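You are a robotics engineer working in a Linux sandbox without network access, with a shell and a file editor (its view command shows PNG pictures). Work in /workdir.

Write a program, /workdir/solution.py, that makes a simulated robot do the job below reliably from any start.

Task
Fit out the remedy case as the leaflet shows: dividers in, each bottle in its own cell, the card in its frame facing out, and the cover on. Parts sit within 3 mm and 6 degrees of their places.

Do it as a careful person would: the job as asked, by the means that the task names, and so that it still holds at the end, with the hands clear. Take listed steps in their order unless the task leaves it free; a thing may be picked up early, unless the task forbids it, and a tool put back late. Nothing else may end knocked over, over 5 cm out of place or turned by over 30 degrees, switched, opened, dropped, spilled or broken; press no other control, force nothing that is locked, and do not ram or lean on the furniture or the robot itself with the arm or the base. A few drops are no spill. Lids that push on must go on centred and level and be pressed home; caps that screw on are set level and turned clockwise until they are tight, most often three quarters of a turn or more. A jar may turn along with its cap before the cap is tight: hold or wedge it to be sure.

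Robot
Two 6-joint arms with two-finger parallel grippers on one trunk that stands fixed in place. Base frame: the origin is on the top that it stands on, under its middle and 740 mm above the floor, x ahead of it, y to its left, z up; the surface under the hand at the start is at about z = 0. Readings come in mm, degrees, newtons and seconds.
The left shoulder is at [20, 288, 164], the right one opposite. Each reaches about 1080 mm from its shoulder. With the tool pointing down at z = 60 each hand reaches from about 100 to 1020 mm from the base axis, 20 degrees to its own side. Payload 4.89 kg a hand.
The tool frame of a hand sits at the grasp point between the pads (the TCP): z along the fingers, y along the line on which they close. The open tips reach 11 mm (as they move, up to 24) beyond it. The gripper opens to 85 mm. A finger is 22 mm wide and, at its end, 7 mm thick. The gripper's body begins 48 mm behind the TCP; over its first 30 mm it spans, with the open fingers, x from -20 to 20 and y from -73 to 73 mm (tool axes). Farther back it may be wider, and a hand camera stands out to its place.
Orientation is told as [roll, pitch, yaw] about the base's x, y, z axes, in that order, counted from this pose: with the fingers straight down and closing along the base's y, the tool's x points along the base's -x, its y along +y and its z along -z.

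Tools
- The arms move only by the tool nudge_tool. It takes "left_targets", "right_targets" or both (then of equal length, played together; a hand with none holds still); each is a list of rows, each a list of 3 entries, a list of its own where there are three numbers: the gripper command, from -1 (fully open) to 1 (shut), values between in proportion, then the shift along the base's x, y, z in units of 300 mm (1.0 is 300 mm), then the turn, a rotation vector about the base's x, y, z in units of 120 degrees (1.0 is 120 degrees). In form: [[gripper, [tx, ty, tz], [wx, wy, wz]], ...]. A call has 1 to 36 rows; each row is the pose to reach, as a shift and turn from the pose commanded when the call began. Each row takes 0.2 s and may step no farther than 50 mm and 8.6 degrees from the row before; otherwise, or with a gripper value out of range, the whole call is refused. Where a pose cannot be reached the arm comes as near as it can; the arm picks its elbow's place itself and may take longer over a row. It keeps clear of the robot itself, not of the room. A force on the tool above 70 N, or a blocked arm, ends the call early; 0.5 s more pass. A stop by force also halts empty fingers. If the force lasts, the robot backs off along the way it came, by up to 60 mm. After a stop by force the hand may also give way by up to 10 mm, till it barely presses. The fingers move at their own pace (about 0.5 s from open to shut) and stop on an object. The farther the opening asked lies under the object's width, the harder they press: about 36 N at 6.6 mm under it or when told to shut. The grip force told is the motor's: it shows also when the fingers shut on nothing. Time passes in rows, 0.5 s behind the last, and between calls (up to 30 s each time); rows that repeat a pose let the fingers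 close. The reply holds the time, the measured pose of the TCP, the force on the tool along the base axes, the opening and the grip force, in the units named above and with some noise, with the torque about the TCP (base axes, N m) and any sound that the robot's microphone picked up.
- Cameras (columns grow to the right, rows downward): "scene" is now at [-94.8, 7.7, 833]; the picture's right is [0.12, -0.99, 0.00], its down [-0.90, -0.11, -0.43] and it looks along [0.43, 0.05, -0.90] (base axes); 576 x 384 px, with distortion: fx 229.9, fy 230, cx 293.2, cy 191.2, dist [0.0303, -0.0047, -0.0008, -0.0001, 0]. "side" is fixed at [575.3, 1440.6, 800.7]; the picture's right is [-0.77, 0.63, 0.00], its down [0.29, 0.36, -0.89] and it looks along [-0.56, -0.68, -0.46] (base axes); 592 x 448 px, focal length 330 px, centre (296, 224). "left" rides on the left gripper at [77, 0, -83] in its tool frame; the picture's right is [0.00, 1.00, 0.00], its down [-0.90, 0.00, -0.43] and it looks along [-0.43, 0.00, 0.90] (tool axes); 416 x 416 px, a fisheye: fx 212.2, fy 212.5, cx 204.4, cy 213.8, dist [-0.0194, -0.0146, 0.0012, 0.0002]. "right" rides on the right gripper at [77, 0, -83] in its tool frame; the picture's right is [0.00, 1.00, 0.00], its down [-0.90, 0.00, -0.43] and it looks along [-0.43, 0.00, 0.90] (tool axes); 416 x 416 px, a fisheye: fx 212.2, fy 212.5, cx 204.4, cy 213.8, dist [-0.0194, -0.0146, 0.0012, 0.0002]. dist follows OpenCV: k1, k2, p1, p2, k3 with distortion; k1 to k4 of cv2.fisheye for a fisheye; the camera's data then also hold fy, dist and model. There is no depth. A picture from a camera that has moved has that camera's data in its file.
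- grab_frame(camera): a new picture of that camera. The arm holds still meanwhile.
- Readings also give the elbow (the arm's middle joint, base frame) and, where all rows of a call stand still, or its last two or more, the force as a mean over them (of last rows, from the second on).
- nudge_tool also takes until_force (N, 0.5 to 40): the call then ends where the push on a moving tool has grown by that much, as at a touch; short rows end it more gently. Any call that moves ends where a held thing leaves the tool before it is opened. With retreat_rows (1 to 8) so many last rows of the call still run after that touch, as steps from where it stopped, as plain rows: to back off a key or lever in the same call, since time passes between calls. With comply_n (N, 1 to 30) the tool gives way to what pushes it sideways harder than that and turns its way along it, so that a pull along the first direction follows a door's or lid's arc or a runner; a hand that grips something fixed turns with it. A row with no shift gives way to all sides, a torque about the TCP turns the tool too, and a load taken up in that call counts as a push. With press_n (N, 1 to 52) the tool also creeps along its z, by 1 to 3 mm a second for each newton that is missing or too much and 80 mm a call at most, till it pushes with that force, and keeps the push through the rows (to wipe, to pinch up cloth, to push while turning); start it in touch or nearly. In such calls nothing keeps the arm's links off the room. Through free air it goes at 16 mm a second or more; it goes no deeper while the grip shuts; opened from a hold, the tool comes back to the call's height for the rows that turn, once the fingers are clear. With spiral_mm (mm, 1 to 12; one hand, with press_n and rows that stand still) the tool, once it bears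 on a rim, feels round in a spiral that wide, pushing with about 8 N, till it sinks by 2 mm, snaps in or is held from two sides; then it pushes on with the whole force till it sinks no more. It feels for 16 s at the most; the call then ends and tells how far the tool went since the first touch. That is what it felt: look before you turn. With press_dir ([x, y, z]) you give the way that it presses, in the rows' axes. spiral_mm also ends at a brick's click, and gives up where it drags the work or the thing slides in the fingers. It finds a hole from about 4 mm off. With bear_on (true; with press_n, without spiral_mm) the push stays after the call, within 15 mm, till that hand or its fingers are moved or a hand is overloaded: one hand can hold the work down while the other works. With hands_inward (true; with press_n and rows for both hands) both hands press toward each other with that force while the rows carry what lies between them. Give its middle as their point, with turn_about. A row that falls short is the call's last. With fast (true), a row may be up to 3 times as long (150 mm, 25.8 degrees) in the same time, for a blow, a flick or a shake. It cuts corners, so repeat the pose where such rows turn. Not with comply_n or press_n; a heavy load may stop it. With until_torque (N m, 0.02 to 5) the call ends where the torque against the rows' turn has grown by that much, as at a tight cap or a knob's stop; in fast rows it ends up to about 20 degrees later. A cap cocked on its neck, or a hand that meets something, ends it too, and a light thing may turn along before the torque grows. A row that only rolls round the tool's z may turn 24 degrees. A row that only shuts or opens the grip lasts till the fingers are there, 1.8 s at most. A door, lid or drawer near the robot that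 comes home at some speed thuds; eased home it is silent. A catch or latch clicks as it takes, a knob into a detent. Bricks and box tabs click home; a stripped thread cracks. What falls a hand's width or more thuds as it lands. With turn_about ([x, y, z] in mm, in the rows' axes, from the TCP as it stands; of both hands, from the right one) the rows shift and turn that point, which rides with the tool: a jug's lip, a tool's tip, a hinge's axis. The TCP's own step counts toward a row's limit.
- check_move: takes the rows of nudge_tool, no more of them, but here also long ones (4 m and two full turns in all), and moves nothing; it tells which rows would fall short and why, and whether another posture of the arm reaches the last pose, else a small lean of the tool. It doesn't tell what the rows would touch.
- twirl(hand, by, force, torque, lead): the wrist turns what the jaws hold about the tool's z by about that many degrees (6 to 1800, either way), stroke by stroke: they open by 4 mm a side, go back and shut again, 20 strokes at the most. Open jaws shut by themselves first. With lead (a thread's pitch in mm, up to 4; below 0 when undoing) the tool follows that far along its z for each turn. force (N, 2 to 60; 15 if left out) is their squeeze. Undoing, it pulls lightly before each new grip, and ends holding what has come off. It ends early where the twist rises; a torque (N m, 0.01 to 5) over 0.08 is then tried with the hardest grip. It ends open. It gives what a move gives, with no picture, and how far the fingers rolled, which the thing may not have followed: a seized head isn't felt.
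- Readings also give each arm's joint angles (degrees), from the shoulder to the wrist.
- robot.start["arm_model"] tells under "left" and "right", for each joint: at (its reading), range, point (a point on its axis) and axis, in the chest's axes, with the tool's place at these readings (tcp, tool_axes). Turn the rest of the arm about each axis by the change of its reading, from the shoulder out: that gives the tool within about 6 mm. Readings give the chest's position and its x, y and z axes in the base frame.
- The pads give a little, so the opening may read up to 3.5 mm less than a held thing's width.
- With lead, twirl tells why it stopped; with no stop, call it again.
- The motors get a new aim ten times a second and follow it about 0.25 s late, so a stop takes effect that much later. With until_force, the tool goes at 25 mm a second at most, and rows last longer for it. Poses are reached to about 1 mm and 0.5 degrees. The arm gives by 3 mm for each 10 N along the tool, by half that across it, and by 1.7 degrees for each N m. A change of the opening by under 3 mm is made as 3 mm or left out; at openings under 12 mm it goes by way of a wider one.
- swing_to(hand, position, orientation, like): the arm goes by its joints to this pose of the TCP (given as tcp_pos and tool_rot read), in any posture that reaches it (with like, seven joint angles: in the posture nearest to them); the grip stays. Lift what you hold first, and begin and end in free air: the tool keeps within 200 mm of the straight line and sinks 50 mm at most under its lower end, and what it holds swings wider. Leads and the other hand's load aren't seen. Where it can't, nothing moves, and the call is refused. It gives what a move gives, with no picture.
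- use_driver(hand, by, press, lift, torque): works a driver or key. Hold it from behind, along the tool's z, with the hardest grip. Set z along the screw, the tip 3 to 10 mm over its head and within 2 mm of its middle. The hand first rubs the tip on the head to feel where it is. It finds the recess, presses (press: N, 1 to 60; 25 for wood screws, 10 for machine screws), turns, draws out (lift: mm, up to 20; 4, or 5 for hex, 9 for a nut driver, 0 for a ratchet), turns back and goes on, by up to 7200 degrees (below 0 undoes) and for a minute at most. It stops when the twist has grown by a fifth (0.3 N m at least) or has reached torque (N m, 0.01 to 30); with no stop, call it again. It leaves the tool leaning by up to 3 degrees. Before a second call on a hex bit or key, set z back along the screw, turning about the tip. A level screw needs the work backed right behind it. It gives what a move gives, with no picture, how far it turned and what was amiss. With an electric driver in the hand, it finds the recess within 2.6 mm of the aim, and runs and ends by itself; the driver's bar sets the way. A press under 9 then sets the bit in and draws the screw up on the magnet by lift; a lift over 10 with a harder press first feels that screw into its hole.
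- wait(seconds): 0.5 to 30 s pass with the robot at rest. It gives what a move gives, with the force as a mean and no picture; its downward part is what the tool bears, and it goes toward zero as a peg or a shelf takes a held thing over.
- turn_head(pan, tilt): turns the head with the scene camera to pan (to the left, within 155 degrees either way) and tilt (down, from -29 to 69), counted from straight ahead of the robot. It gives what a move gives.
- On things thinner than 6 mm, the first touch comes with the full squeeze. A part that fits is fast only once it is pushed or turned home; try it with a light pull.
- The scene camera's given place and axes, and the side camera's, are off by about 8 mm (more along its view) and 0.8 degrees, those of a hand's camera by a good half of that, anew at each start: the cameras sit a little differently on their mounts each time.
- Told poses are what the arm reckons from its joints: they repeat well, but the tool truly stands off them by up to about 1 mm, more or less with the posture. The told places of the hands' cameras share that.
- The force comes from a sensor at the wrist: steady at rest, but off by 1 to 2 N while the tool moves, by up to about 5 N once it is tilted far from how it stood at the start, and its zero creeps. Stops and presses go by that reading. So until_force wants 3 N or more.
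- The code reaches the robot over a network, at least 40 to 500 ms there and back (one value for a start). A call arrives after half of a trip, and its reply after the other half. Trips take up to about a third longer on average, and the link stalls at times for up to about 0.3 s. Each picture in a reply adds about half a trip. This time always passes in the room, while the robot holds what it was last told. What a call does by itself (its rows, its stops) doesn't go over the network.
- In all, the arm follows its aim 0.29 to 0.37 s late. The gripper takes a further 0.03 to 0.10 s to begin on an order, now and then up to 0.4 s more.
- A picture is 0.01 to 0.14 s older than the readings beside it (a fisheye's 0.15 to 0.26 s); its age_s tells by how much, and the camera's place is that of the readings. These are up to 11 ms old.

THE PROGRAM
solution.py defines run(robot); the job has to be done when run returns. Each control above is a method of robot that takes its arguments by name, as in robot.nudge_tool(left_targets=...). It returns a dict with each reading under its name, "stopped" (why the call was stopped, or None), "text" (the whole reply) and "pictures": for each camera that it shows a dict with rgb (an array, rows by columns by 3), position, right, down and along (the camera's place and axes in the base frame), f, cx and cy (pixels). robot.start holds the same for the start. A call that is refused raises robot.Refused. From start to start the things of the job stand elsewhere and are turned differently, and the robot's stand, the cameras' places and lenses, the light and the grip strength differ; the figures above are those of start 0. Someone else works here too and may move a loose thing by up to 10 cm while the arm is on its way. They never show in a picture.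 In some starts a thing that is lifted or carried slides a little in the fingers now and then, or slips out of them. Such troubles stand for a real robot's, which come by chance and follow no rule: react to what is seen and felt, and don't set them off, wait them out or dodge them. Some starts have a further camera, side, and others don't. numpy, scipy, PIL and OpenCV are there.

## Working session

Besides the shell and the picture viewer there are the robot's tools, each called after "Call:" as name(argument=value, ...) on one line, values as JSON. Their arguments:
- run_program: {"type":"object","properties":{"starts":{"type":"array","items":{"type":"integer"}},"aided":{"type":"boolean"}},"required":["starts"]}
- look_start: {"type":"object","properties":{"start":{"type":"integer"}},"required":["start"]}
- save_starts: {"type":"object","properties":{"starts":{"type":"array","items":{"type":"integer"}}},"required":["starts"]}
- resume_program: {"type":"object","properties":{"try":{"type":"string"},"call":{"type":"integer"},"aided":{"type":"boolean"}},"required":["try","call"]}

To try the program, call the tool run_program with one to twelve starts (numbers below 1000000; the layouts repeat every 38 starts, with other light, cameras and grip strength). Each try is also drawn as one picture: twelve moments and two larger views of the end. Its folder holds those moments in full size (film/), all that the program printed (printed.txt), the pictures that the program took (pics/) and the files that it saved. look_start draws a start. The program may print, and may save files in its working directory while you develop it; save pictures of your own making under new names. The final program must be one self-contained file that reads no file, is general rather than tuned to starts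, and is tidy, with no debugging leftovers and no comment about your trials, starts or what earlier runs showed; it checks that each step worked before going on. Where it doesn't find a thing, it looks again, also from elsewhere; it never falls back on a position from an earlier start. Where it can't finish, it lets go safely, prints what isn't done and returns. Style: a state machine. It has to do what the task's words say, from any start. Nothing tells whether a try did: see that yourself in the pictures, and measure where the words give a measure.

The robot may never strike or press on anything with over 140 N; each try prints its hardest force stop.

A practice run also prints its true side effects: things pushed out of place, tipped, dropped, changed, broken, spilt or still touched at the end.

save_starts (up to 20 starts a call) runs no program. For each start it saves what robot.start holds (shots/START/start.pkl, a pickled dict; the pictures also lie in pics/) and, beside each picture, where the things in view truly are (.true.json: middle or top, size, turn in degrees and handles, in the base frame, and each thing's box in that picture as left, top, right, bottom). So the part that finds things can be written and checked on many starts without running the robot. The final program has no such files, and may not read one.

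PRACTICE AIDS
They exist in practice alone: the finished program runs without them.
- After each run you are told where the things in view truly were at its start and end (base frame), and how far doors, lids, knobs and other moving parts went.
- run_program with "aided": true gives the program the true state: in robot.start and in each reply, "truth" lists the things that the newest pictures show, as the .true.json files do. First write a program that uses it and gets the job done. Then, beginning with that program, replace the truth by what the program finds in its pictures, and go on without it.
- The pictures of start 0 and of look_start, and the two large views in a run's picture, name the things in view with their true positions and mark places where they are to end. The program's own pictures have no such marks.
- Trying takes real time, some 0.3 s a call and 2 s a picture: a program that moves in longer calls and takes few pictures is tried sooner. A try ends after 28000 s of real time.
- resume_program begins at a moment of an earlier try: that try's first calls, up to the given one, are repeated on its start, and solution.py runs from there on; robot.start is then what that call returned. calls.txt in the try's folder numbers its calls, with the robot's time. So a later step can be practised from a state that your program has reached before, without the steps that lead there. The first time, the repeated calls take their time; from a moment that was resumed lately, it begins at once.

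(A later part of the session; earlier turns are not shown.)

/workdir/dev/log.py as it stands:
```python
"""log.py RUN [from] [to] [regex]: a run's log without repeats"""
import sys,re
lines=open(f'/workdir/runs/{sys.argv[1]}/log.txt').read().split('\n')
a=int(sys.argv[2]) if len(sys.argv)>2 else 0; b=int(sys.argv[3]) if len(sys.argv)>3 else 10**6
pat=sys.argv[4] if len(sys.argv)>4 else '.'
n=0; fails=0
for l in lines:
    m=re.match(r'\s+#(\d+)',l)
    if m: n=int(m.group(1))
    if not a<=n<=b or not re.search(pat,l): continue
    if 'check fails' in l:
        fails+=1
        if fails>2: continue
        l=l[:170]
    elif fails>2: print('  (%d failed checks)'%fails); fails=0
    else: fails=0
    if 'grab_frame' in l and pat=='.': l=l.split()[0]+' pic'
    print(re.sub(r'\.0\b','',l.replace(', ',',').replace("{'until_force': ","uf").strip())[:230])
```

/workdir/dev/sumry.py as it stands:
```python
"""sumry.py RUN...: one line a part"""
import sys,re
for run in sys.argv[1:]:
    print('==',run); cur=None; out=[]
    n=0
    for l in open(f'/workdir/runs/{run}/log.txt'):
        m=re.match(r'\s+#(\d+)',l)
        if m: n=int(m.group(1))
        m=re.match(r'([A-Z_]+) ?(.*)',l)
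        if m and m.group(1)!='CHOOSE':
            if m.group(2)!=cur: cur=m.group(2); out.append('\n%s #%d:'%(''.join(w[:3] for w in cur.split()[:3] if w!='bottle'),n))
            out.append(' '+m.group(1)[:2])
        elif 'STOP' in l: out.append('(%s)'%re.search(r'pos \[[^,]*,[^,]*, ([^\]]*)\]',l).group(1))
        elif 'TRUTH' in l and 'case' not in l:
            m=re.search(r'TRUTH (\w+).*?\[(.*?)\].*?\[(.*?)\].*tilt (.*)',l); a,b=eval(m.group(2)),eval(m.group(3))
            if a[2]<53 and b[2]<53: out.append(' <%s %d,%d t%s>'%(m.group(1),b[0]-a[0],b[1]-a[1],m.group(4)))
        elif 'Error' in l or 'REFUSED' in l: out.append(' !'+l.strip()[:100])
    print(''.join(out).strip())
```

Call:
run_program(starts=[15,17,18,19,21,25,26,27,28,29,30,32], aided=true)

```text
start 15: the program ran to its end; ended at 901 s after 603 calls; force stops 0; side effects: none; picture: runs/020_start15/film.png
truly, at the start (base frame, mm): walnut remedy case middle [261.0, -4.0, 24.0], turned -93.0 degrees; long divider middle [246.0, 207.0, 22.0], turned -88.0 degrees; long divider middle [282.0, 208.0, 22.0], turned -88.0 degrees; short divider middle [138.0, 204.0, 22.0], turned -88.0 degrees; short divider middle [174.0, 205.0, 22.0], turned -88.0 degrees; short divider middle [210.0, 206.0, 22.0], turned -88.0 degrees; yarrow dropper bottle middle [5.0, -120.0, 52.0], turned -132.0 degrees; arnica dropper bottle middle [140.0, -39.0, 52.0], turned -104.0 degrees; valerian dropper bottle middle [346.0, -239.0, 52.0], turned -32.0 degrees; nettle dropper bottle middle [206.0, -376.0, 52.0], turned 150.0 degrees; sage spray bottle middle [183.0, -190.0, 47.0], turned -129.0 degrees; chamomile spray bottle middle [225.0, -293.0, 47.0], turned -178.0 degrees; hawthorn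 spray bottle middle [278.0, -311.0, 47.0], turned 7.0 degrees; juniper spray bottle middle [450.0, -147.0, 47.0], turned 120.0 degrees; skullcap pill bottle middle [320.0, -141.0, 35.0], turned 105.0 degrees; fennel pill bottle middle [271.0, -219.0, 35.0], turned 61.0 degrees
truly, at the end (base frame, mm): walnut remedy case middle [265.0, -8.0, 24.0], turned -93.0 degrees; long divider middle [247.0, -7.0, 24.0], turned -93.0 degrees; long divider middle [291.0, -10.0, 24.0], turned -93.0 degrees; short divider middle [272.0, 35.0, 24.0], turned -3.0 degrees; short divider middle [267.0, -53.0, 24.0], turned -3.0 degrees; short divider middle [270.0, -9.0, 24.0], turned -3.0 degrees; yarrow dropper bottle middle [315.0, 55.0, 60.0], turned -105.0 degrees; arnica dropper bottle middle [314.0, 11.0, 60.0], turned -108.0 degrees; valerian dropper bottle middle [312.0, -33.0, 60.0], turned -36.0 degrees; nettle dropper bottle middle [308.0, -76.0, 60.0], turned -123.0 degrees; sage spray bottle middle [273.0, 56.0, 55.0], turned -162.0 degrees; chamomile spray bottle middle [269.0, 12.0, 55.0], turned -46.0 degrees; hawthorn spray bottle middle [267.0, -31.0, 55.0], turned -41.0 degrees; juniper spray bottle middle [265.0, -75.0, 55.0], turned 57.0 degrees; skullcap pill bottle middle [229.0, 59.0, 43.0], turned 57.0 degrees; fennel pill bottle middle [226.0, 16.0, 43.0], turned -3.0 degrees
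The case is fitted out.
calls 603 real 1871 cpu 84 tries 1111111121111112111

start 17: the program ran to its end; ended at 966 s after 512 calls; force stops 0; side effects: none; picture: runs/020_start17/film.png
truly, at the start (base frame, mm): walnut remedy case middle [281.0, 129.0, 24.0], turned -87.0 degrees; long divider middle [339.0, 424.0, 22.0], turned -66.0 degrees; long divider middle [372.0, 439.0, 22.0], turned -66.0 degrees; short divider middle [240.0, 381.0, 22.0], turned -66.0 degrees; short divider middle [273.0, 395.0, 22.0], turned -66.0 degrees; short divider middle [306.0, 410.0, 22.0], turned -66.0 degrees; yarrow dropper bottle middle [414.0, -6.0, 52.0], turned -173.0 degrees; arnica dropper bottle middle [383.0, -249.0, 52.0], turned 38.0 degrees; valerian dropper bottle middle [139.0, -153.0, 52.0], turned -93.0 degrees; nettle dropper bottle middle [432.0, -88.0, 52.0], turned -157.0 degrees; sage spray bottle middle [297.0, -131.0, 47.0], turned 63.0 degrees; chamomile spray bottle middle [309.0, -54.0, 47.0], turned 37.0 degrees; hawthorn spray bottle middle [305.0, -194.0, 47.0], turned -59.0 degrees; juniper spray bottle middle [479.0, 4.0, 47.0], turned -129.0 degrees; skullcap pill bottle middle [301.0, -268.0, 35.0], turned 80.0 degrees; fennel pill bottle middle [101.0, -20.0, 35.0], turned -49.0 degrees
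truly, at the end (base frame, mm): walnut remedy case middle [287.0, 131.0, 24.0], turned -87.0 degrees; long divider middle [269.0, 130.0, 24.0], turned 93.0 degrees; long divider middle [313.0, 132.0, 24.0], turned 93.0 degrees; short divider middle [289.0, 174.0, 24.0], turned 3.0 degrees; short divider middle [293.0, 87.0, 24.0], turned 3.0 degrees; short divider middle [291.0, 131.0, 24.0], turned 3.0 degrees; yarrow dropper bottle middle [331.0, 199.0, 60.0], turned -170.0 degrees; arnica dropper bottle middle [333.0, 155.0, 60.0], turned 46.0 degrees; valerian dropper bottle middle [335.0, 111.0, 60.0], turned -75.0 degrees; nettle dropper bottle middle [338.0, 67.0, 60.0], turned -169.0 degrees; sage spray bottle middle [287.0, 196.0, 55.0], turned 96.0 degrees; chamomile spray bottle middle [289.0, 152.0, 55.0], turned 40.0 degrees; hawthorn spray bottle middle [292.0, 109.0, 55.0], turned -41.0 degrees; juniper spray bottle middle [295.0, 66.0, 55.0], turned -141.0 degrees; skullcap pill bottle middle [243.0, 194.0, 43.0], turned 114.0 degrees; fennel pill bottle middle [247.0, 150.0, 43.0], turned -147.0 degrees
The case is fitted out.
calls 512 real 1808 cpu 94 tries 1111111111111111214

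start 18: the program ran to its end; ended at 788 s after 480 calls; force stops 0; side effects: none; picture: runs/020_start18/film.png
truly, at the start (base frame, mm): walnut remedy case middle [319.0, -16.0, 24.0], turned -88.0 degrees; long divider middle [356.0, 234.0, 22.0], turned -66.0 degrees; long divider middle [389.0, 249.0, 22.0], turned -66.0 degrees; short divider middle [257.0, 190.0, 22.0], turned -66.0 degrees; short divider middle [290.0, 205.0, 22.0], turned -66.0 degrees; short divider middle [323.0, 220.0, 22.0], turned -66.0 degrees; yarrow dropper bottle middle [151.0, 48.0, 52.0], turned 96.0 degrees; arnica dropper bottle middle [527.0, -286.0, 52.0], turned 17.0 degrees; valerian dropper bottle middle [391.0, -373.0, 52.0], turned -121.0 degrees; nettle dropper bottle middle [244.0, -154.0, 52.0], turned -63.0 degrees; sage spray bottle middle [183.0, -80.0, 47.0], turned -36.0 degrees; chamomile spray bottle middle [82.0, -230.0, 47.0], turned 176.0 degrees; hawthorn spray bottle middle [313.0, -164.0, 47.0], turned -116.0 degrees; juniper spray bottle middle [47.0, -142.0, 47.0], turned -110.0 degrees; skullcap pill bottle middle [507.0, -216.0, 35.0], turned 93.0 degrees; fennel pill bottle middle [334.0, -249.0, 35.0], turned 28.0 degrees
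truly, at the end (base frame, mm): walnut remedy case middle [325.0, -17.0, 24.0], turned -88.0 degrees; long divider middle [307.0, -18.0, 24.0], turned -88.0 degrees; long divider middle [351.0, -16.0, 24.0], turned 92.0 degrees; short divider middle [327.0, 27.0, 24.0], turned 2.0 degrees; short divider middle [331.0, -61.0, 24.0], turned 2.0 degrees; short divider middle [328.0, -17.0, 24.0], turned 2.0 degrees; yarrow dropper bottle middle [370.0, 51.0, 60.0], turned 113.0 degrees; arnica dropper bottle middle [527.0, -287.0, 52.0], turned 18.0 degrees; valerian dropper bottle middle [391.0, -373.0, 52.0], turned -121.0 degrees; nettle dropper bottle middle [244.0, -154.0, 52.0], turned -63.0 degrees; sage spray bottle middle [183.0, -80.0, 47.0], turned -36.0 degrees; chamomile spray bottle middle [82.0, -230.0, 47.0], turned 176.0 degrees; hawthorn spray bottle middle [313.0, -164.0, 47.0], turned -116.0 degrees; juniper spray bottle middle [47.0, -142.0, 47.0], turned -110.0 degrees; skullcap pill bottle middle [507.0, -216.0, 35.0], turned 93.0 degrees; fennel pill bottle middle [334.0, -249.0, 35.0], turned 28.0 degrees
Not done: yellow dropper bottle, blue dropper bottle, green dropper bottle, green spray bottle, yellow spray bottle, red spray bottle, blue spray bottle, blue pill bottle, green pill bottle, yellow pill bottle, red pill bottle, card, cover
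calls 480 real 1517 cpu 78 tries 1111119000000000000

start 19: the program ran to its end; ended at 868 s after 811 calls; force stops 0; side effects: none; picture: runs/020_start19/film.png
truly, at the start (base frame, mm): walnut remedy case middle [277.0, 96.0, 24.0], turned -89.0 degrees; long divider middle [344.0, 368.0, 22.0], turned -71.0 degrees; long divider middle [378.0, 380.0, 22.0], turned -71.0 degrees; short divider middle [242.0, 332.0, 22.0], turned -71.0 degrees; short divider middle [276.0, 344.0, 22.0], turned -71.0 degrees; short divider middle [310.0, 356.0, 22.0], turned -71.0 degrees; yarrow dropper bottle middle [421.0, -79.0, 52.0], turned 99.0 degrees; arnica dropper bottle middle [276.0, -277.0, 52.0], turned 122.0 degrees; valerian dropper bottle middle [416.0, -165.0, 52.0], turned -81.0 degrees; nettle dropper bottle middle [143.0, 136.0, 52.0], turned -122.0 degrees; sage spray bottle middle [527.0, -85.0, 47.0], turned -74.0 degrees; hawthorn spray bottle middle [96.0, 29.0, 47.0], turned 165.0 degrees; juniper spray bottle middle [152.0, 47.0, 47.0], turned -90.0 degrees; skullcap pill bottle middle [495.0, -267.0, 35.0], turned -72.0 degrees; fennel pill bottle middle [344.0, -90.0, 35.0], turned -53.0 degrees; ginger pill bottle middle [399.0, -235.0, 35.0], turned 90.0 degrees
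truly, at the end (base frame, mm): walnut remedy case middle [283.0, 93.0, 24.0], turned -89.0 degrees; long divider middle [264.0, 93.0, 24.0], turned -89.0 degrees; long divider middle [308.0, 94.0, 24.0], turned -89.0 degrees; short divider middle [286.0, 137.0, 24.0], turned 1.0 degrees; short divider middle [288.0, 49.0, 24.0], turned 1.0 degrees; short divider middle [286.0, 93.0, 24.0], turned 1.0 degrees; yarrow dropper bottle middle [328.0, 160.0, 60.0], turned 115.0 degrees; arnica dropper bottle middle [330.0, 116.0, 60.0], turned 128.0 degrees; valerian dropper bottle middle [330.0, 74.0, 60.0], turned -95.0 degrees; nettle dropper bottle middle [331.0, 29.0, 60.0], turned -135.0 degrees; sage spray bottle middle [284.0, 160.0, 55.0], turned -73.0 degrees; chamomile spray bottle middle [113.0, -238.0, 47.0], turned 62.0 degrees; hawthorn spray bottle middle [96.0, 29.0, 47.0], turned 165.0 degrees; juniper spray bottle middle [152.0, 47.0, 47.0], turned -90.0 degrees; skullcap pill bottle middle [495.0, -267.0, 35.0], turned -72.0 degrees; fennel pill bottle middle [344.0, -90.0, 35.0], turned -53.0 degrees
Not done: yellow spray bottle, red spray bottle, blue spray bottle, blue pill bottle, green pill bottle, yellow pill bottle, red pill bottle, card, cover
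calls 811 real 2089 cpu 150 tries 1111111111900000000

start 21: the program ran to its end; ended at 477 s after 263 calls; force stops 0; side effects: none; picture: runs/020_start21/film.png
truly, at the start (base frame, mm): walnut remedy case middle [291.0, 25.0, 24.0], turned -93.0 degrees; long divider middle [329.0, 288.0, 22.0], turned -107.0 degrees; long divider middle [363.0, 278.0, 22.0], turned -107.0 degrees; short divider middle [225.0, 319.0, 22.0], turned -107.0 degrees; short divider middle [260.0, 309.0, 22.0], turned -107.0 degrees; short divider middle [294.0, 298.0, 22.0], turned -107.0 degrees; yarrow dropper bottle middle [186.0, -118.0, 52.0], turned -173.0 degrees; arnica dropper bottle middle [370.0, -246.0, 52.0], turned -169.0 degrees; valerian dropper bottle middle [493.0, -250.0, 52.0], turned 171.0 degrees; nettle dropper bottle middle [280.0, -134.0, 52.0], turned -78.0 degrees; sage spray bottle middle [357.0, -359.0, 47.0], turned 156.0 degrees; chamomile spray bottle middle [453.0, 223.0, 47.0], turned 29.0 degrees; hawthorn spray bottle middle [125.0, -127.0, 47.0], turned 25.0 degrees; juniper spray bottle middle [249.0, -232.0, 47.0], turned 80.0 degrees; skullcap pill bottle middle [436.0, -148.0, 35.0], turned 154.0 degrees; fennel pill bottle middle [250.0, 185.0, 35.0], turned -57.0 degrees
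truly, at the end (base frame, mm): walnut remedy case middle [291.0, 25.0, 24.0], turned -92.0 degrees; long divider middle [273.0, 26.0, 24.0], turned -92.0 degrees; long divider middle [317.0, 24.0, 24.0], turned 88.0 degrees; short divider middle [225.0, 319.0, 22.0], turned -107.0 degrees; short divider middle [293.0, -20.0, 24.0], turned -2.0 degrees; short divider middle [295.0, 25.0, 24.0], turned 178.0 degrees; yarrow dropper bottle middle [186.0, -118.0, 52.0], turned -173.0 degrees; arnica dropper bottle middle [370.0, -246.0, 52.0], turned -169.0 degrees; valerian dropper bottle middle [493.0, -250.0, 52.0], turned 171.0 degrees; nettle dropper bottle middle [280.0, -134.0, 52.0], turned -78.0 degrees; sage spray bottle middle [357.0, -359.0, 47.0], turned 156.0 degrees; chamomile spray bottle middle [453.0, 223.0, 47.0], turned 29.0 degrees; hawthorn spray bottle middle [125.0, -127.0, 47.0], turned 25.0 degrees; juniper spray bottle middle [249.0, -232.0, 47.0], turned 80.0 degrees; skullcap pill bottle middle [436.0, -148.0, 35.0], turned 154.0 degrees; fennel pill bottle middle [250.0, 185.0, 35.0], turned -57.0 degrees
Not done: short divider 3, red dropper bottle, yellow dropper bottle, blue dropper bottle, green dropper bottle, green spray bottle, yellow spray bottle, red spray bottle, blue spray bottle, blue pill bottle, green pill bottle, yellow pill bottle, red pill bottle, card, cover
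calls 263 real 908 cpu 45 tries 1111900000000000000

start 25: the program ran to its end; ended at 782 s after 446 calls; force stops 0; side effects: none; picture: runs/020_start25/film.png
truly, at the start (base frame, mm): walnut remedy case middle [306.0, 40.0, 24.0], turned -90.0 degrees; long divider middle [314.0, 334.0, 22.0], turned -59.0 degrees; long divider middle [345.0, 353.0, 22.0], turned -59.0 degrees; short divider middle [221.0, 279.0, 22.0], turned -59.0 degrees; short divider middle [252.0, 297.0, 22.0], turned -59.0 degrees; short divider middle [283.0, 316.0, 22.0], turned -59.0 degrees; yarrow dropper bottle middle [144.0, -170.0, 52.0], turned 175.0 degrees; arnica dropper bottle middle [137.0, 160.0, 52.0], turned 95.0 degrees; valerian dropper bottle middle [195.0, 66.0, 52.0], turned -86.0 degrees; nettle dropper bottle middle [392.0, -238.0, 52.0], turned 51.0 degrees; sage spray bottle middle [64.0, -137.0, 47.0], turned -103.0 degrees; chamomile spray bottle middle [506.0, -130.0, 47.0], turned 173.0 degrees; hawthorn spray bottle middle [325.0, -239.0, 47.0], turned -61.0 degrees; juniper spray bottle middle [245.0, -184.0, 47.0], turned 58.0 degrees; skullcap pill bottle middle [298.0, -113.0, 35.0], turned -126.0 degrees; fennel pill bottle middle [188.0, -277.0, 35.0], turned -96.0 degrees
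truly, at the end (base frame, mm): walnut remedy case middle [311.0, 35.0, 24.0], turned -90.0 degrees; long divider middle [293.0, 35.0, 24.0], turned -90.0 degrees; long divider middle [337.0, 35.0, 24.0], turned -90.0 degrees; short divider middle [315.0, 79.0, 24.0], turned 0.0 degrees; short divider middle [316.0, -10.0, 24.0], turned 0.0 degrees; short divider middle [316.0, 35.0, 24.0], turned 0.0 degrees; yarrow dropper bottle middle [358.0, 101.0, 60.0], turned -140.0 degrees; valerian dropper bottle middle [358.0, 13.0, 60.0], turned -101.0 degrees; nettle dropper bottle middle [359.0, -31.0, 60.0], turned 50.0 degrees; chamomile spray bottle middle [315.0, 57.0, 55.0], turned 172.0 degrees; hawthorn spray bottle middle [315.0, 13.0, 55.0], turned -46.0 degrees; juniper spray bottle middle [315.0, -31.0, 55.0], turned 72.0 degrees; skullcap pill bottle middle [270.0, 102.0, 43.0], turned -97.0 degrees; fennel pill bottle middle [271.0, 57.0, 43.0], turned -66.0 degrees; ginger pill bottle middle [271.0, 14.0, 43.0], turned 150.0 degrees; first aid card middle [237.0, 35.0, 35.0], turned -90.0 degrees
The case is fitted out.
calls 446 real 1531 cpu 65 tries 1111111111111111111

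start 26: the program ran to its end; ended at 835 s after 450 calls; force stops 0; side effects: none; picture: runs/020_start26/film.png
truly, at the start (base frame, mm): walnut remedy case middle [275.0, 64.0, 24.0], turned -95.0 degrees; long divider middle [419.0, 243.0, 22.0], turned -104.0 degrees; long divider middle [453.0, 234.0, 22.0], turned -104.0 degrees; short divider middle [314.0, 269.0, 22.0], turned -104.0 degrees; short divider middle [349.0, 260.0, 22.0], turned -104.0 degrees; short divider middle [384.0, 252.0, 22.0], turned -104.0 degrees; yarrow dropper bottle middle [131.0, 21.0, 52.0], turned -96.0 degrees; arnica dropper bottle middle [199.0, -191.0, 52.0], turned 152.0 degrees; valerian dropper bottle middle [522.0, -177.0, 52.0], turned -157.0 degrees; nettle dropper bottle middle [305.0, -312.0, 52.0], turned -96.0 degrees; sage spray bottle middle [129.0, -192.0, 47.0], turned 7.0 degrees; chamomile spray bottle middle [234.0, -252.0, 47.0], turned 100.0 degrees; hawthorn spray bottle middle [535.0, -286.0, 47.0], turned 15.0 degrees; juniper spray bottle middle [351.0, -189.0, 47.0], turned -27.0 degrees; skullcap pill bottle middle [385.0, -252.0, 35.0], turned 8.0 degrees; fennel pill bottle middle [358.0, -125.0, 35.0], turned -167.0 degrees
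truly, at the end (base frame, mm): walnut remedy case middle [270.0, 62.0, 24.0], turned -95.0 degrees; long divider middle [252.0, 64.0, 24.0], turned -95.0 degrees; long divider middle [296.0, 60.0, 24.0], turned -95.0 degrees; short divider middle [278.0, 106.0, 24.0], turned 175.0 degrees; short divider middle [270.0, 18.0, 24.0], turned 175.0 degrees; short divider middle [274.0, 62.0, 24.0], turned 175.0 degrees; yarrow dropper bottle middle [322.0, 124.0, 60.0], turned -105.0 degrees; arnica dropper bottle middle [319.0, 80.0, 60.0], turned 147.0 degrees; valerian dropper bottle middle [316.0, 38.0, 60.0], turned -177.0 degrees; nettle dropper bottle middle [312.0, -7.0, 60.0], turned -101.0 degrees; sage spray bottle middle [279.0, 128.0, 55.0], turned 47.0 degrees; chamomile spray bottle middle [276.0, 83.0, 55.0], turned 110.0 degrees; hawthorn spray bottle middle [272.0, 40.0, 55.0], turned 55.0 degrees; juniper spray bottle middle [269.0, -3.0, 55.0], turned 89.0 degrees; skullcap pill bottle middle [234.0, 132.0, 43.0], turned 4.0 degrees; fennel pill bottle middle [232.0, 87.0, 43.0], turned -156.0 degrees
The case is fitted out.
calls 450 real 1653 cpu 64 tries 1111111111111111111

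start 27: the program ran to its end; ended at 836 s after 451 calls; force stops 0; side effects: none; picture: runs/020_start27/film.png
truly, at the start (base frame, mm): walnut remedy case middle [224.0, 41.0, 24.0], turned -94.0 degrees; long divider middle [336.0, 292.0, 22.0], turned -94.0 degrees; long divider middle [372.0, 289.0, 22.0], turned -94.0 degrees; short divider middle [228.0, 300.0, 22.0], turned -94.0 degrees; short divider middle [264.0, 297.0, 22.0], turned -94.0 degrees; short divider middle [300.0, 294.0, 22.0], turned -94.0 degrees; yarrow dropper bottle middle [173.0, -186.0, 52.0], turned 76.0 degrees; arnica dropper bottle middle [51.0, -185.0, 52.0], turned -125.0 degrees; valerian dropper bottle middle [142.0, -120.0, 52.0], turned 1.0 degrees; nettle dropper bottle middle [382.0, -117.0, 52.0], turned 145.0 degrees; sage spray bottle middle [96.0, 84.0, 47.0], turned -73.0 degrees; chamomile spray bottle middle [61.0, -82.0, 47.0], turned -180.0 degrees; hawthorn spray bottle middle [479.0, -167.0, 47.0], turned 8.0 degrees; juniper spray bottle middle [263.0, -206.0, 47.0], turned 1.0 degrees; skullcap pill bottle middle [101.0, -5.0, 35.0], turned -78.0 degrees; fennel pill bottle middle [452.0, -105.0, 35.0], turned -133.0 degrees
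truly, at the end (base frame, mm): walnut remedy case middle [225.0, 37.0, 24.0], turned -93.0 degrees; long divider middle [207.0, 38.0, 24.0], turned -93.0 degrees; long divider middle [251.0, 35.0, 24.0], turned -93.0 degrees; short divider middle [232.0, 80.0, 24.0], turned -3.0 degrees; short divider middle [226.0, -8.0, 24.0], turned -4.0 degrees; short divider middle [229.0, 36.0, 24.0], turned 177.0 degrees; yarrow dropper bottle middle [277.0, 99.0, 60.0], turned 102.0 degrees; arnica dropper bottle middle [274.0, 56.0, 60.0], turned -114.0 degrees; valerian dropper bottle middle [272.0, 11.0, 60.0], turned -3.0 degrees; nettle dropper bottle middle [269.0, -32.0, 60.0], turned 127.0 degrees; sage spray bottle middle [232.0, 101.0, 55.0], turned -46.0 degrees; chamomile spray bottle middle [229.0, 58.0, 55.0], turned -138.0 degrees; hawthorn spray bottle middle [228.0, 15.0, 55.0], turned 4.0 degrees; juniper spray bottle middle [224.0, -30.0, 55.0], turned 13.0 degrees; skullcap pill bottle middle [189.0, 105.0, 43.0], turned -82.0 degrees; fennel pill bottle middle [186.0, 61.0, 43.0], turned -137.0 degrees
The case is fitted out.
calls 451 real 1611 cpu 66 tries 1111111111111111111

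start 28: the program ran to its end; ended at 846 s after 467 calls; force stops 0; side effects: none; picture: runs/020_start28/film.png
truly, at the start (base frame, mm): walnut remedy case middle [318.0, 53.0, 24.0], turned -87.0 degrees; long divider middle [352.0, 321.0, 22.0], turned -60.0 degrees; long divider middle [383.0, 339.0, 22.0], turned -60.0 degrees; short divider middle [258.0, 267.0, 22.0], turned -60.0 degrees; short divider middle [289.0, 285.0, 22.0], turned -60.0 degrees; short divider middle [321.0, 303.0, 22.0], turned -60.0 degrees; yarrow dropper bottle middle [381.0, -85.0, 52.0], turned -94.0 degrees; arnica dropper bottle middle [163.0, -36.0, 52.0], turned -141.0 degrees; valerian dropper bottle middle [576.0, -205.0, 52.0], turned -113.0 degrees; nettle dropper bottle middle [403.0, -161.0, 52.0], turned -7.0 degrees; sage spray bottle middle [404.0, -343.0, 47.0], turned -26.0 degrees; chamomile spray bottle middle [47.0, -194.0, 47.0], turned -126.0 degrees; hawthorn spray bottle middle [277.0, -89.0, 47.0], turned 0.0 degrees; juniper spray bottle middle [191.0, -214.0, 47.0], turned 84.0 degrees; skullcap pill bottle middle [153.0, 114.0, 35.0], turned 166.0 degrees; fennel pill bottle middle [249.0, -224.0, 35.0], turned 75.0 degrees
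truly, at the end (base frame, mm): walnut remedy case middle [325.0, 50.0, 24.0], turned -86.0 degrees; long divider middle [307.0, 48.0, 24.0], turned -87.0 degrees; long divider middle [351.0, 51.0, 24.0], turned -87.0 degrees; short divider middle [326.0, 93.0, 24.0], turned 4.0 degrees; short divider middle [331.0, 6.0, 24.0], turned 3.0 degrees; short divider middle [329.0, 50.0, 24.0], turned 3.0 degrees; yarrow dropper bottle middle [368.0, 117.0, 60.0], turned -75.0 degrees; arnica dropper bottle middle [370.0, 73.0, 60.0], turned -138.0 degrees; valerian dropper bottle middle [374.0, 30.0, 60.0], turned -64.0 degrees; nettle dropper bottle middle [375.0, -14.0, 60.0], turned 41.0 degrees; sage spray bottle middle [325.0, 115.0, 55.0], turned -7.0 degrees; chamomile spray bottle middle [328.0, 72.0, 55.0], turned -48.0 degrees; hawthorn spray bottle middle [330.0, 27.0, 55.0], turned 18.0 degrees; juniper spray bottle middle [333.0, -17.0, 55.0], turned 103.0 degrees; skullcap pill bottle middle [280.0, 113.0, 43.0], turned 110.0 degrees; fennel pill bottle middle [284.0, 68.0, 43.0], turned 109.0 degrees
The case is fitted out.
calls 467 real 1643 cpu 70 tries 1111111121111111111

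start 29: the program ran to its end; ended at 902 s after 648 calls; force stops 0; side effects: none; picture: runs/020_start29/film.png
truly, at the start (base frame, mm): walnut remedy case middle [275.0, 14.0, 24.0], turned -89.0 degrees; long divider middle [255.0, 251.0, 22.0], turned -97.0 degrees; long divider middle [291.0, 247.0, 22.0], turned -97.0 degrees; short divider middle [148.0, 265.0, 22.0], turned -97.0 degrees; short divider middle [183.0, 260.0, 22.0], turned -97.0 degrees; short divider middle [219.0, 256.0, 22.0], turned -97.0 degrees; yarrow dropper bottle middle [95.0, 98.0, 52.0], turned -135.0 degrees; arnica dropper bottle middle [408.0, -142.0, 52.0], turned -114.0 degrees; valerian dropper bottle middle [145.0, -263.0, 52.0], turned 29.0 degrees; nettle dropper bottle middle [363.0, -314.0, 52.0], turned -3.0 degrees; sage spray bottle middle [127.0, -135.0, 47.0], turned 63.0 degrees; chamomile spray bottle middle [420.0, 269.0, 47.0], turned 83.0 degrees; hawthorn spray bottle middle [348.0, -164.0, 47.0], turned 118.0 degrees; juniper spray bottle middle [493.0, -141.0, 47.0], turned 165.0 degrees; skullcap pill bottle middle [283.0, -335.0, 35.0], turned -139.0 degrees; fennel pill bottle middle [53.0, -261.0, 35.0], turned -65.0 degrees
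truly, at the end (base frame, mm): walnut remedy case middle [282.0, 10.0, 24.0], turned -89.0 degrees; long divider middle [264.0, 9.0, 24.0], turned -89.0 degrees; long divider middle [308.0, 10.0, 24.0], turned -89.0 degrees; short divider middle [285.0, 54.0, 24.0], turned 1.0 degrees; short divider middle [287.0, -34.0, 24.0], turned 1.0 degrees; short divider middle [285.0, 10.0, 24.0], turned 1.0 degrees; yarrow dropper bottle middle [328.0, 76.0, 60.0], turned -120.0 degrees; arnica dropper bottle middle [328.0, 32.0, 60.0], turned -129.0 degrees; valerian dropper bottle middle [330.0, -13.0, 60.0], turned 75.0 degrees; nettle dropper bottle middle [331.0, -57.0, 60.0], turned 89.0 degrees; sage spray bottle middle [284.0, 75.0, 55.0], turned 20.0 degrees; chamomile spray bottle middle [285.0, 32.0, 55.0], turned 84.0 degrees; hawthorn spray bottle middle [285.0, -14.0, 55.0], turned 150.0 degrees; juniper spray bottle middle [288.0, -57.0, 55.0], turned -74.0 degrees; skullcap pill bottle middle [240.0, 75.0, 43.0], turned -123.0 degrees; fennel pill bottle middle [240.0, 30.0, 43.0], turned -34.0 degrees
The case is fitted out.
calls 648 real 1867 cpu 90 tries 1111111211111111111

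start 30: the program ran to its end; ended at 1019 s after 717 calls; force stops 0; side effects: none; picture: runs/020_start30/film.png
truly, at the start (base frame, mm): walnut remedy case middle [277.0, 165.0, 24.0], turned -177.0 degrees; long divider middle [373.0, 371.0, 22.0], turned -122.0 degrees; long divider middle [403.0, 352.0, 22.0], turned -122.0 degrees; short divider middle [281.0, 427.0, 22.0], turned -122.0 degrees; short divider middle [311.0, 409.0, 22.0], turned -122.0 degrees; short divider middle [342.0, 390.0, 22.0], turned -122.0 degrees; yarrow dropper bottle middle [462.0, 0.0, 52.0], turned 86.0 degrees; arnica dropper bottle middle [314.0, 32.0, 52.0], turned 50.0 degrees; valerian dropper bottle middle [280.0, -116.0, 52.0], turned 22.0 degrees; nettle dropper bottle middle [133.0, -152.0, 52.0], turned -170.0 degrees; sage spray bottle middle [72.0, 91.0, 47.0], turned 52.0 degrees; chamomile spray bottle middle [550.0, -160.0, 47.0], turned -16.0 degrees; hawthorn spray bottle middle [271.0, -230.0, 47.0], turned -92.0 degrees; juniper spray bottle middle [344.0, -191.0, 47.0], turned 53.0 degrees; skullcap pill bottle middle [276.0, -37.0, 35.0], turned 41.0 degrees; fennel pill bottle middle [347.0, -124.0, 35.0], turned -57.0 degrees
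truly, at the end (base frame, mm): walnut remedy case middle [273.0, 172.0, 24.0], turned -176.0 degrees; long divider middle [272.0, 190.0, 24.0], turned -177.0 degrees; long divider middle [275.0, 146.0, 24.0], turned -177.0 degrees; short divider middle [318.0, 171.0, 24.0], turned 94.0 degrees; short divider middle [230.0, 165.0, 24.0], turned 94.0 degrees; short divider middle [274.0, 168.0, 24.0], turned 94.0 degrees; yarrow dropper bottle middle [342.0, 130.0, 60.0], turned 89.0 degrees; arnica dropper bottle middle [298.0, 127.0, 60.0], turned 69.0 degrees; valerian dropper bottle middle [254.0, 123.0, 60.0], turned 55.0 degrees; nettle dropper bottle middle [210.0, 121.0, 60.0], turned -121.0 degrees; sage spray bottle middle [339.0, 172.0, 55.0], turned 22.0 degrees; chamomile spray bottle middle [295.0, 170.0, 55.0], turned -12.0 degrees; hawthorn spray bottle middle [251.0, 168.0, 55.0], turned -74.0 degrees; juniper spray bottle middle [207.0, 165.0, 55.0], turned 72.0 degrees; skullcap pill bottle middle [337.0, 217.0, 43.0], turned -9.0 degrees; fennel pill bottle middle [293.0, 214.0, 43.0], turned -56.0 degrees
Not done: card, cover
calls 717 real 2041 cpu 105 tries 1111111111111111190

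start 32: the program ran to its end; ended at 855 s after 514 calls; force stops 0; side effects: none; picture: runs/020_start32/film.png
truly, at the start (base frame, mm): walnut remedy case middle [303.0, 61.0, 24.0], turned -92.0 degrees; long divider middle [304.0, 305.0, 22.0], turned -93.0 degrees; long divider middle [340.0, 302.0, 22.0], turned -93.0 degrees; short divider middle [196.0, 311.0, 22.0], turned -93.0 degrees; short divider middle [232.0, 309.0, 22.0], turned -93.0 degrees; short divider middle [268.0, 307.0, 22.0], turned -93.0 degrees; yarrow dropper bottle middle [113.0, 45.0, 52.0], turned 48.0 degrees; arnica dropper bottle middle [439.0, -208.0, 52.0], turned -157.0 degrees; valerian dropper bottle middle [492.0, -291.0, 52.0], turned -83.0 degrees; nettle dropper bottle middle [343.0, -320.0, 52.0], turned -89.0 degrees; sage spray bottle middle [302.0, -217.0, 47.0], turned -156.0 degrees; chamomile spray bottle middle [331.0, -143.0, 47.0], turned -160.0 degrees; hawthorn spray bottle middle [436.0, -85.0, 47.0], turned -91.0 degrees; juniper spray bottle middle [151.0, -208.0, 47.0], turned -62.0 degrees; skullcap pill bottle middle [169.0, -19.0, 35.0], turned 119.0 degrees; fennel pill bottle middle [252.0, -137.0, 35.0], turned 102.0 degrees
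truly, at the end (base frame, mm): walnut remedy case middle [308.0, 58.0, 24.0], turned -92.0 degrees; long divider middle [290.0, 59.0, 24.0], turned -92.0 degrees; long divider middle [334.0, 57.0, 24.0], turned -92.0 degrees; short divider middle [314.0, 102.0, 24.0], turned -2.0 degrees; short divider middle [310.0, 14.0, 24.0], turned -2.0 degrees; short divider middle [312.0, 58.0, 24.0], turned -2.0 degrees; yarrow dropper bottle middle [358.0, 121.0, 60.0], turned 136.0 degrees; arnica dropper bottle middle [357.0, 79.0, 60.0], turned -174.0 degrees; valerian dropper bottle middle [354.0, 34.0, 60.0], turned -26.0 degrees; nettle dropper bottle middle [353.0, -10.0, 60.0], turned -32.0 degrees; sage spray bottle middle [314.0, 124.0, 55.0], turned -173.0 degrees; chamomile spray bottle middle [313.0, 79.0, 55.0], turned -147.0 degrees; hawthorn spray bottle middle [311.0, 35.0, 55.0], turned -78.0 degrees; juniper spray bottle middle [309.0, -8.0, 55.0], turned -50.0 degrees; skullcap pill bottle middle [269.0, 125.0, 43.0], turned 56.0 degrees; fennel pill bottle middle [269.0, 81.0, 43.0], turned 114.0 degrees
The case is fitted out.
calls 514 real 1645 cpu 70 tries 1111111111111311121
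```

```bash
cd /workdir; python3 dev/sumry.py $(ls runs | grep ^020) | grep -Ev '^[a-z0-9]+ #[0-9]+: AP GR CA IN(\([0-9.]+\))+ RE CH$|#0: SU$' | cut -c1-260; python3 dev/events.py 020; python3 dev/errs.py 020
```

```text
== 020_start15
car #492: IN
car #515: IN
car #538: IN AP GR CA IN(89.0) RE CH
 #601: FI
== 020_start17
car #385: IN
car #408: IN AP GR CA IN(88.9) RE CH
cov #443: AP GR CA(146.6) RE SE AP AP GR CA IN(154.9) RE CH
 #510: FI
== 020_start18
yeldro #190: AP GR CA PU(85.3) SE AP GR CA PU(84.7) SE AP GR CA PU(84.9) SE AP GR CA PU(84.8) SE AP GR CA PU(84.8) SE AP GR CA PU(85.1) SE AP GR CA PU(85.2) SE AP GR CA PU(85.0) SE FI
== 020_start19
yelspr #259: AP SE AP SE AP SE AP SE AP SE AP SE AP SE AP SE FI
== 020_start21
shodiv3 #152: AP GR AP GR AP GR AP GR AP GR AP GR AP GR AP GR FI
== 020_start25
car #379: IN AP GR CA IN(91.1)(86.9)(87.3) RE CH
 #444: FI
== 020_start26
car #387: IN AP GR CA IN(89.5) RE CH
 #448: FI
== 020_start27
car #383: IN AP GR CA IN(89.8) RE CH
 #449: FI
== 020_start28
car #381: IN
car #404: IN AP GR CA IN(89.4) RE CH
 #465: FI
== 020_start29
bludro #207: AP SE AP GR CA IN(95.1) RE CH
car #582: IN AP GR CA IN(88.9) RE CH
 #646: FI
== 020_start30
car #379: IN AP SE AP SE AP SE AP SE AP SE AP SE AP SE AP SE FI
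== 020_start32
blupil #326: AP GR CA(117.9) RE SE AP GR CA IN(86.7) RE CH
car #441: IN AP GR AP GR CA IN(91.5) RE CH
 #512: FI
15 moved green dropper bottle [103. 297.] #498; moved yellow pill bottle [-190.  220.] #521
17 slid long divider 2 3.2 #101; slid green pill bottle 4.0 #348; moved red pill bottle [ 98. -40.] #391; moved cover [ 14. -51.] #484
18 
19 slid short divider 3 5.6 #171
21 
25 
26 slid red spray bottle 2.1 #293
27 
28 moved green dropper bottle [-25. 145.] #387
29 
30 
32 slid short divider 2 3.9 #145; slid short divider 3 2.1 #185
15 1.9 0.3 0.4 1.2 1.7 2.2 1.1 0.9 1.3 0.6
17 1.0 1.0 1.0 0.3 1.5 1.6 0.2 1.3 1.6 1.5
18 0.1 - - - - - - - - -
19 1.5 0.5 2.4 1.8 1.8 - - - - -
21 - - - - - - - - - -
25 1.5 0.7 0.9 0.6 0.5 0.2 0.2 0.5 1.6 0.4
26 0.7 0.6 1.5 1.1 0.6 0.7 0.5 1.2 1.6 0.3
27 0.9 0.3 1.2 0.3 2.0 1.6 0.4 1.2 0.5 0.7
28 2.1 2.5 1.2 2.5 1.2 0.5 1.4 1.4 0.9 1.5
29 1.3 1.9 2.4 2.4 1.1 0.4 2.6 1.1 0.3 1.6
30 1.6 1.5 0.4 1.3 0.4 0.6 1.5 1.4 1.1 0.9
32 1.2 0.9 1.1 0.3 0.7 0.9 0.9 0.4 1.8 0.6
```

View /workdir/runs/020_start26/film.png

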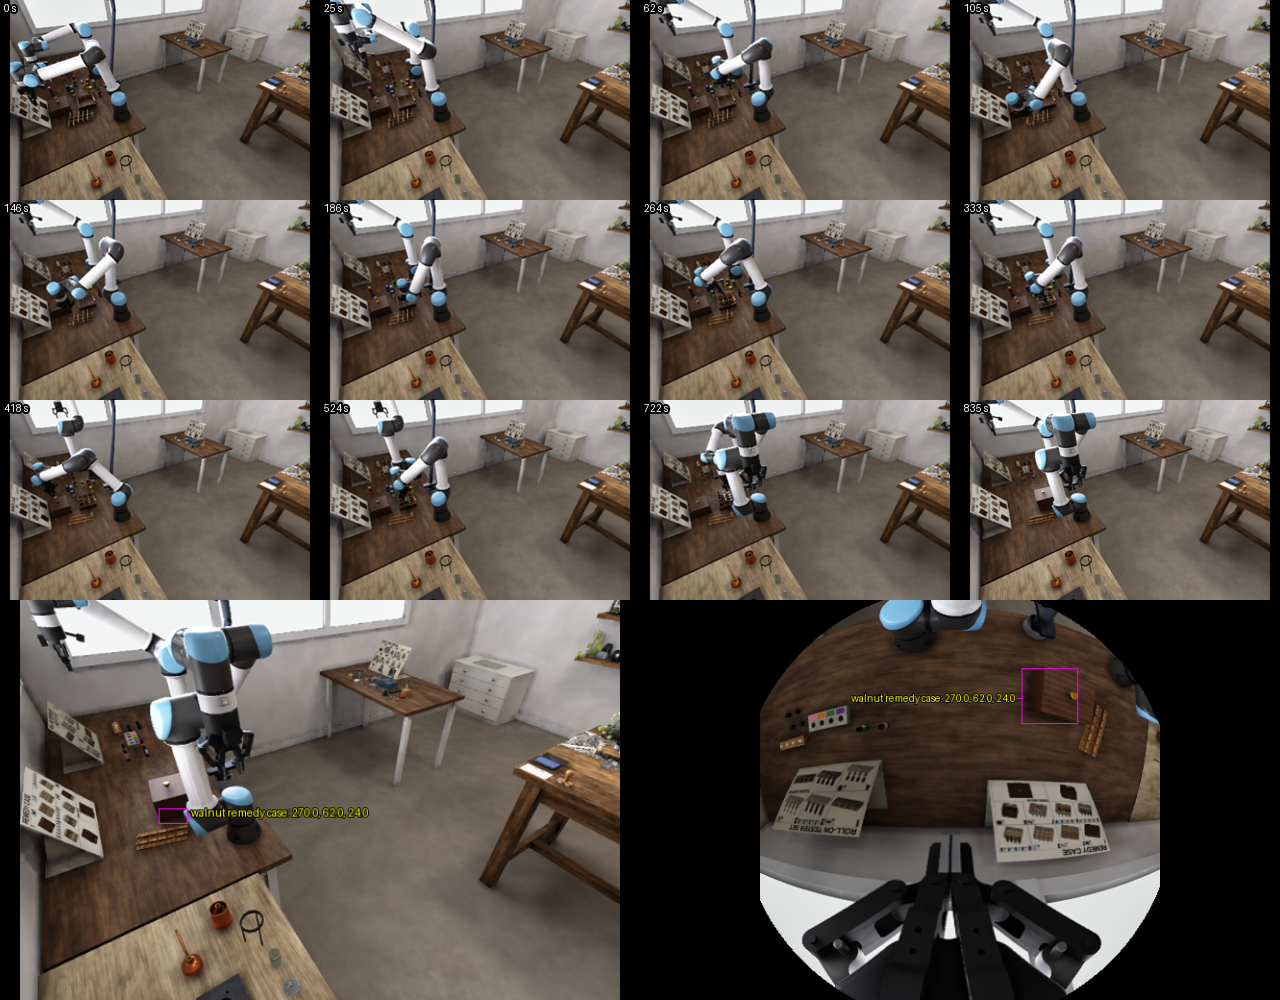

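```bash
cd /workdir; python3 dev/log.py 020_start18 190 212 | cut -c1-210 | head -40; echo; python3 dev/log.py 020_start19 259 300 | cut -c1-210 | head -16
```

```text
#190 pic
fit see_case q 0.83 n 882 at [328.8,-17.2,0,0,0,-87.7] moved [-0.1,0.3,0,0,0,0]
fit offset_in_case q 0.54 n 65 at [371.4,49.5,8,0,0,-87.7] moved [1.1,1.3,0,0,0,-0]
CHOOSE
APPROACH yellow dropper bottle
#192 368s l rows 16  pos [449.4,286.5,599.3] rot [-0.1,0.2,-0.1] F [0.1,-0.2,-0.1] T [0.03,-0.01,-0.01] w 35.3
#194 371s r rows 15  pos [527,-286,160.2] rot [0.1,0,0.1] F [-0.8,-0.7,-0.1] T [0.09,-0.11,0.01] w 85.3
#195 373s r rows 3  pos [527,-286,160.2] rot [0.1,-0.1,0.1] F [-0.8,-0.4,-0.1] T [0.05,-0.11,0] w 38.9
#196 pic
fit see_bottle q 0.82 n 92 at [528,-285.8,0,0,0,0] moved [0.2,-0.2,0,0,0,0]
GRASP yellow dropper bottle
#197 375s r rows 3  pos [528.2,-286.1,134.7] rot [0.1,0,0.1] F [-0.1,-0.5,0.1] T [0.07,-0.03,0] w 38.9
#198 378s r rows 11 uf6} pos [528.2,-285.8,84.8] rot [0.1,-0.1,0.1] F [-0.6,-0.6,0] T [0.08,-0.07,0] w 38.9
#199 379s r rows 3  pos [528.2,-285.8,85.1] rot [0.1,-0.1,0.1] F [-0.6,-0.8,0.7] T [0.1,-0.06,0] w 22.7
#200 pic
held arnica dropper [-1.3,-0.3,-33.1] tilt 0
fit see_hold q 0.52 n 101 at [528.2,-285.4,0,0.1,-0.1,0.1] moved [-0.1,0.2,-0,-0,0,-0]
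CARRY yellow dropper bottle
#201 380s r rows 3  pos [527.2,-286.2,124.5] rot [0.1,0,0.1] F [-0.2,-0.8,-1.6] T [0.1,-0.03,-0.02] w 22.7
PUT_BACK yellow dropper bottle
#202 383s r rows 4  pos [527.5,-285.8,215.5] rot [0.1,0,0.1] F [-0.5,-0.8,-0.9] T [0.09,-0.06,0] w 22.7
#204 385s r rows 4  pos [527.6,-285.8,215.4] rot [0.1,-0.1,0.1] F [-0.6,-0.8,-1.5] T [0.1,-0.07,0] w 22.7
#205 386s r rows 2  pos [528.8,-285.9,215] rot [0.1,-0.1,0.1] F [-0.7,-0.9,-1] T [0.11,-0.1,0] w 22.7
#206 393s r rows 36 uf4} pos [528.1,-285.4,85.3] rot [0.1,0,0.1] F [-0.4,-0.4,-0.1] T [0.02,-0.01,0.01] w 22.7 STOP stopped in row 34 (right hand): the force on the tool changed by as much as was asked; the com
#207 395s r rows 3  pos [528.1,-285.4,85.3] rot [0.1,0,0.1] F [0,-0.6,-0.2] T [0.09,0,0.01] w 34.9
#208 396s r rows 5  pos [528,-285.6,159.9] rot [0.1,-0.1,0.1] F [-0.6,-0.7,-0.5] T [0.1,-0.08,-0.01] w 34.9
SEARCH yellow dropper bottle
#210 400s r rows 15  pos [449.6,-286,600] rot [0.1,-0.1,0.1] F [-0.5,-0.7,-0.8] T [0.09,-0.07,0.01] w 34.9
#212 403s l rows 11  pos [330.1,380,329.3] rot [-0.1,10.2,-0.1] F [0.4,0,0.1] T [-0.01,0.01,0] w 35.3

#259 pic
fit see_case q 0.84 n 778 at [286.1,94.2,0,0,0,-88.8] moved [-0.2,-0.3,0,0,0,-0.1]
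fit offset_in_case q 0.74 n 65 at [283.4,160.5,8,0,0,-88.8] moved [0.3,-0.4,0,0,0,-0]
CHOOSE
APPROACH yellow spray bottle
#260 check fails: left hand would fall short: row 11,12,13,14,15,16 (row 11: the arm would meet the other arm; short by 33 mm and 3 degrees; another posture of
#261 check fails: left hand would fall short: row 11,12,13,14,15,16 (row 11: the arm would meet the other arm; short by 19 mm and 1 degrees; another posture of
```

```bash
cd /workdir; python3 dev/log.py 020_start21 152 180 | cut -c1-210 | head -24; echo; python3 dev/log.py 020_start30 379 400 | cut -c1-210 | grep -v 'fit inspect\|offset_in' | head -24; grep -h 'check fails' runs/020_start{19,30}/log.txt | sed -E 's/.*check fails: //; s/[-0-9.]+/N/g; s/(N, )+//' | cut -c1-110 | sort | uniq -c | sort -rn | head -5
```

```text
#152 pic
fit see_case q 0.87 n 638 at [295.1,24.9,0,0,0,-92.4] moved [-0.2,-0.7,0,0,0,0.2]
fit offset_in_case q 0.96 n 102 at [293.8,-19.7,8,0,0,-2.4] moved [0.6,-0.7,0,0,0,-0]
CHOOSE
APPROACH short divider 3
#154 302s l rows 36  pos [402.7,687.3,480.3] rot [0.3,6.7,67.8] F [0.1,0,-0.4] T [0.01,0.01,0] w 16.8
#155 306s l rows 15  pos [166.3,817.3,599.8] rot [0.3,0,93.9] F [0.6,0.1,-0.2] T [0,0.1,0.01] w 16.8
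#156 check fails: right hand would fall short: row 21,22,23,24 (row 21: the arm would meet the other arm; short by 6 mm and 0 degrees; another posture of the arm
#157 check fails: right hand would fall short: row 21,22,23,24 (row 21: the arm would meet the other arm; short by 7 mm and 0 degrees; another posture of the arm
  (8 failed checks)
#165 314s l rows 30  pos [223.2,312,159.4] rot [0,24,-106.7] F [0.3,0.6,0.4] T [-0.11,0.04,0.05] w 16.8
#166 316s l rows 3  pos [223.2,311.9,159.4] rot [0,24,-106.7] F [0.4,0.5,0.5] T [-0.1,0.05,0.05] w 20.7
#167 pic
fit see_rack q 0.98 n 112 at [293.7,298.1,0,0,0,-107.1] moved [0.3,-0.2,0,0,0,-0.3]
fit see_part q 1.00 n 94 at [224.9,319.3,6,0,0,-107] moved [-0.1,0,0,0,0,0]
GRASP short divider 3
#168 318s l rows 5  pos [222.7,311.8,72.3] rot [-0.1,24,-107.2] F [0.1,0.3,0.4] T [-0.06,-0.01,0.01] w 20.7
#169 320s l rows 7 uf6} pos [222.9,312,54] rot [0,24,-107.2] F [0.2,0.7,0.4] T [-0.11,0.02,0.03] w 20.7
#170 321s l rows 4  pos [223,312.5,159.4] rot [0,23.9,-107.2] F [0,0.5,-0.4] T [-0.05,-0.03,0.02] w 20.7
CHOOSE
APPROACH short divider 3
#172 328s l rows 30  pos [166.2,818.4,599.8] rot [0.1,0,94.2] F [0.4,-0.2,0.2] T [0.03,0.04,0.01] w 20.7
#173 check fails: right hand would fall short: row 21,22,23,24 (row 21: the arm would meet the other arm; short by 6 mm and 0 degrees; another posture of the arm
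#174 check fails: right hand would fall short: row 21,22,23,24 (row 21: the arm would meet the other arm; short by 7 mm and 0 degrees; another posture of the arm

#379 pic
fit see_case q 0.66 n 447 at [274,169,0,0,0,-176.3] moved [0.1,-0.3,0,0,0,-0]
CHOOSE
INSPECT card
#381 683s l rows 18  pos [299.7,222.9,189.7] rot [0.2,0,64.1] F [-1,-0.1,0.3] T [0,-0.15,-0.03] w 38.5
#382 pic
#384 689s l rows 27  pos [247.8,115.2,190.1] rot [-0.4,-0.1,-115.4] F [-0.2,0.6,0.4] T [-0.07,-0.02,-0.03] w 38.5
#385 pic
fit see_case q 0.87 n 1429 at [273.6,168.4,0,0,0,-176.3] moved [0.4,0.5,0,0,0,0]
CHOOSE
APPROACH card
#386 check fails: left hand would fall short: row 27,28 (row 27: the arm would meet the robot's body; short by 44 mm and 0 degrees; another posture of the arm reac
#387 check fails: left hand would fall short: row 27,28 (row 27: the arm would meet the robot's body; short by 44 mm and 0 degrees; another posture of the arm reac
  (4 failed checks)
#391 699s l rows 31  pos [166.4,818.1,600] rot [-0.3,0.1,93.9] F [0,0.5,0.1] T [-0.06,0.01,-0.03] w 38.5
#392 check fails: right hand would fall short: row 17,18,19,20,21 (row 17: the arm would meet the other arm; short by 57 mm and 4 degrees; another posture of th
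#393 check fails: right hand would fall short: row 17,18,19,20,21 (row 17: the arm would meet the other arm; short by 64 mm and 4 degrees; another posture of th
  (4 failed checks)
SEARCH card
#397 705s l rows 20  pos [329.5,380.4,330] rot [0.2,9.9,0.2] F [-1,0.4,0] T [-0.07,-0.14,-0.01] w 38.5
#398 pic
#400 707s l rows 7  pos [470.5,380.2,299.8] rot [0,0,-0.1] F [-0.5,0.1,0] T [-0.06,-0.07,-0.03] w 38.5
    440 left hand would fall short: row N (row N: the arm would meet the other arm; short by N mm and N degrees; anoth
     60 right hand would fall short: row N (row N: the arm would meet the other arm; short by N mm and N degrees; anot
     32 left hand would fall short: row N (row N: the arm would meet the robot's body; short by N mm and N degrees; an
      1 left hand would fall short: row N (row N: the arm would meet the robot's body; short by N mm and N degrees; no
```

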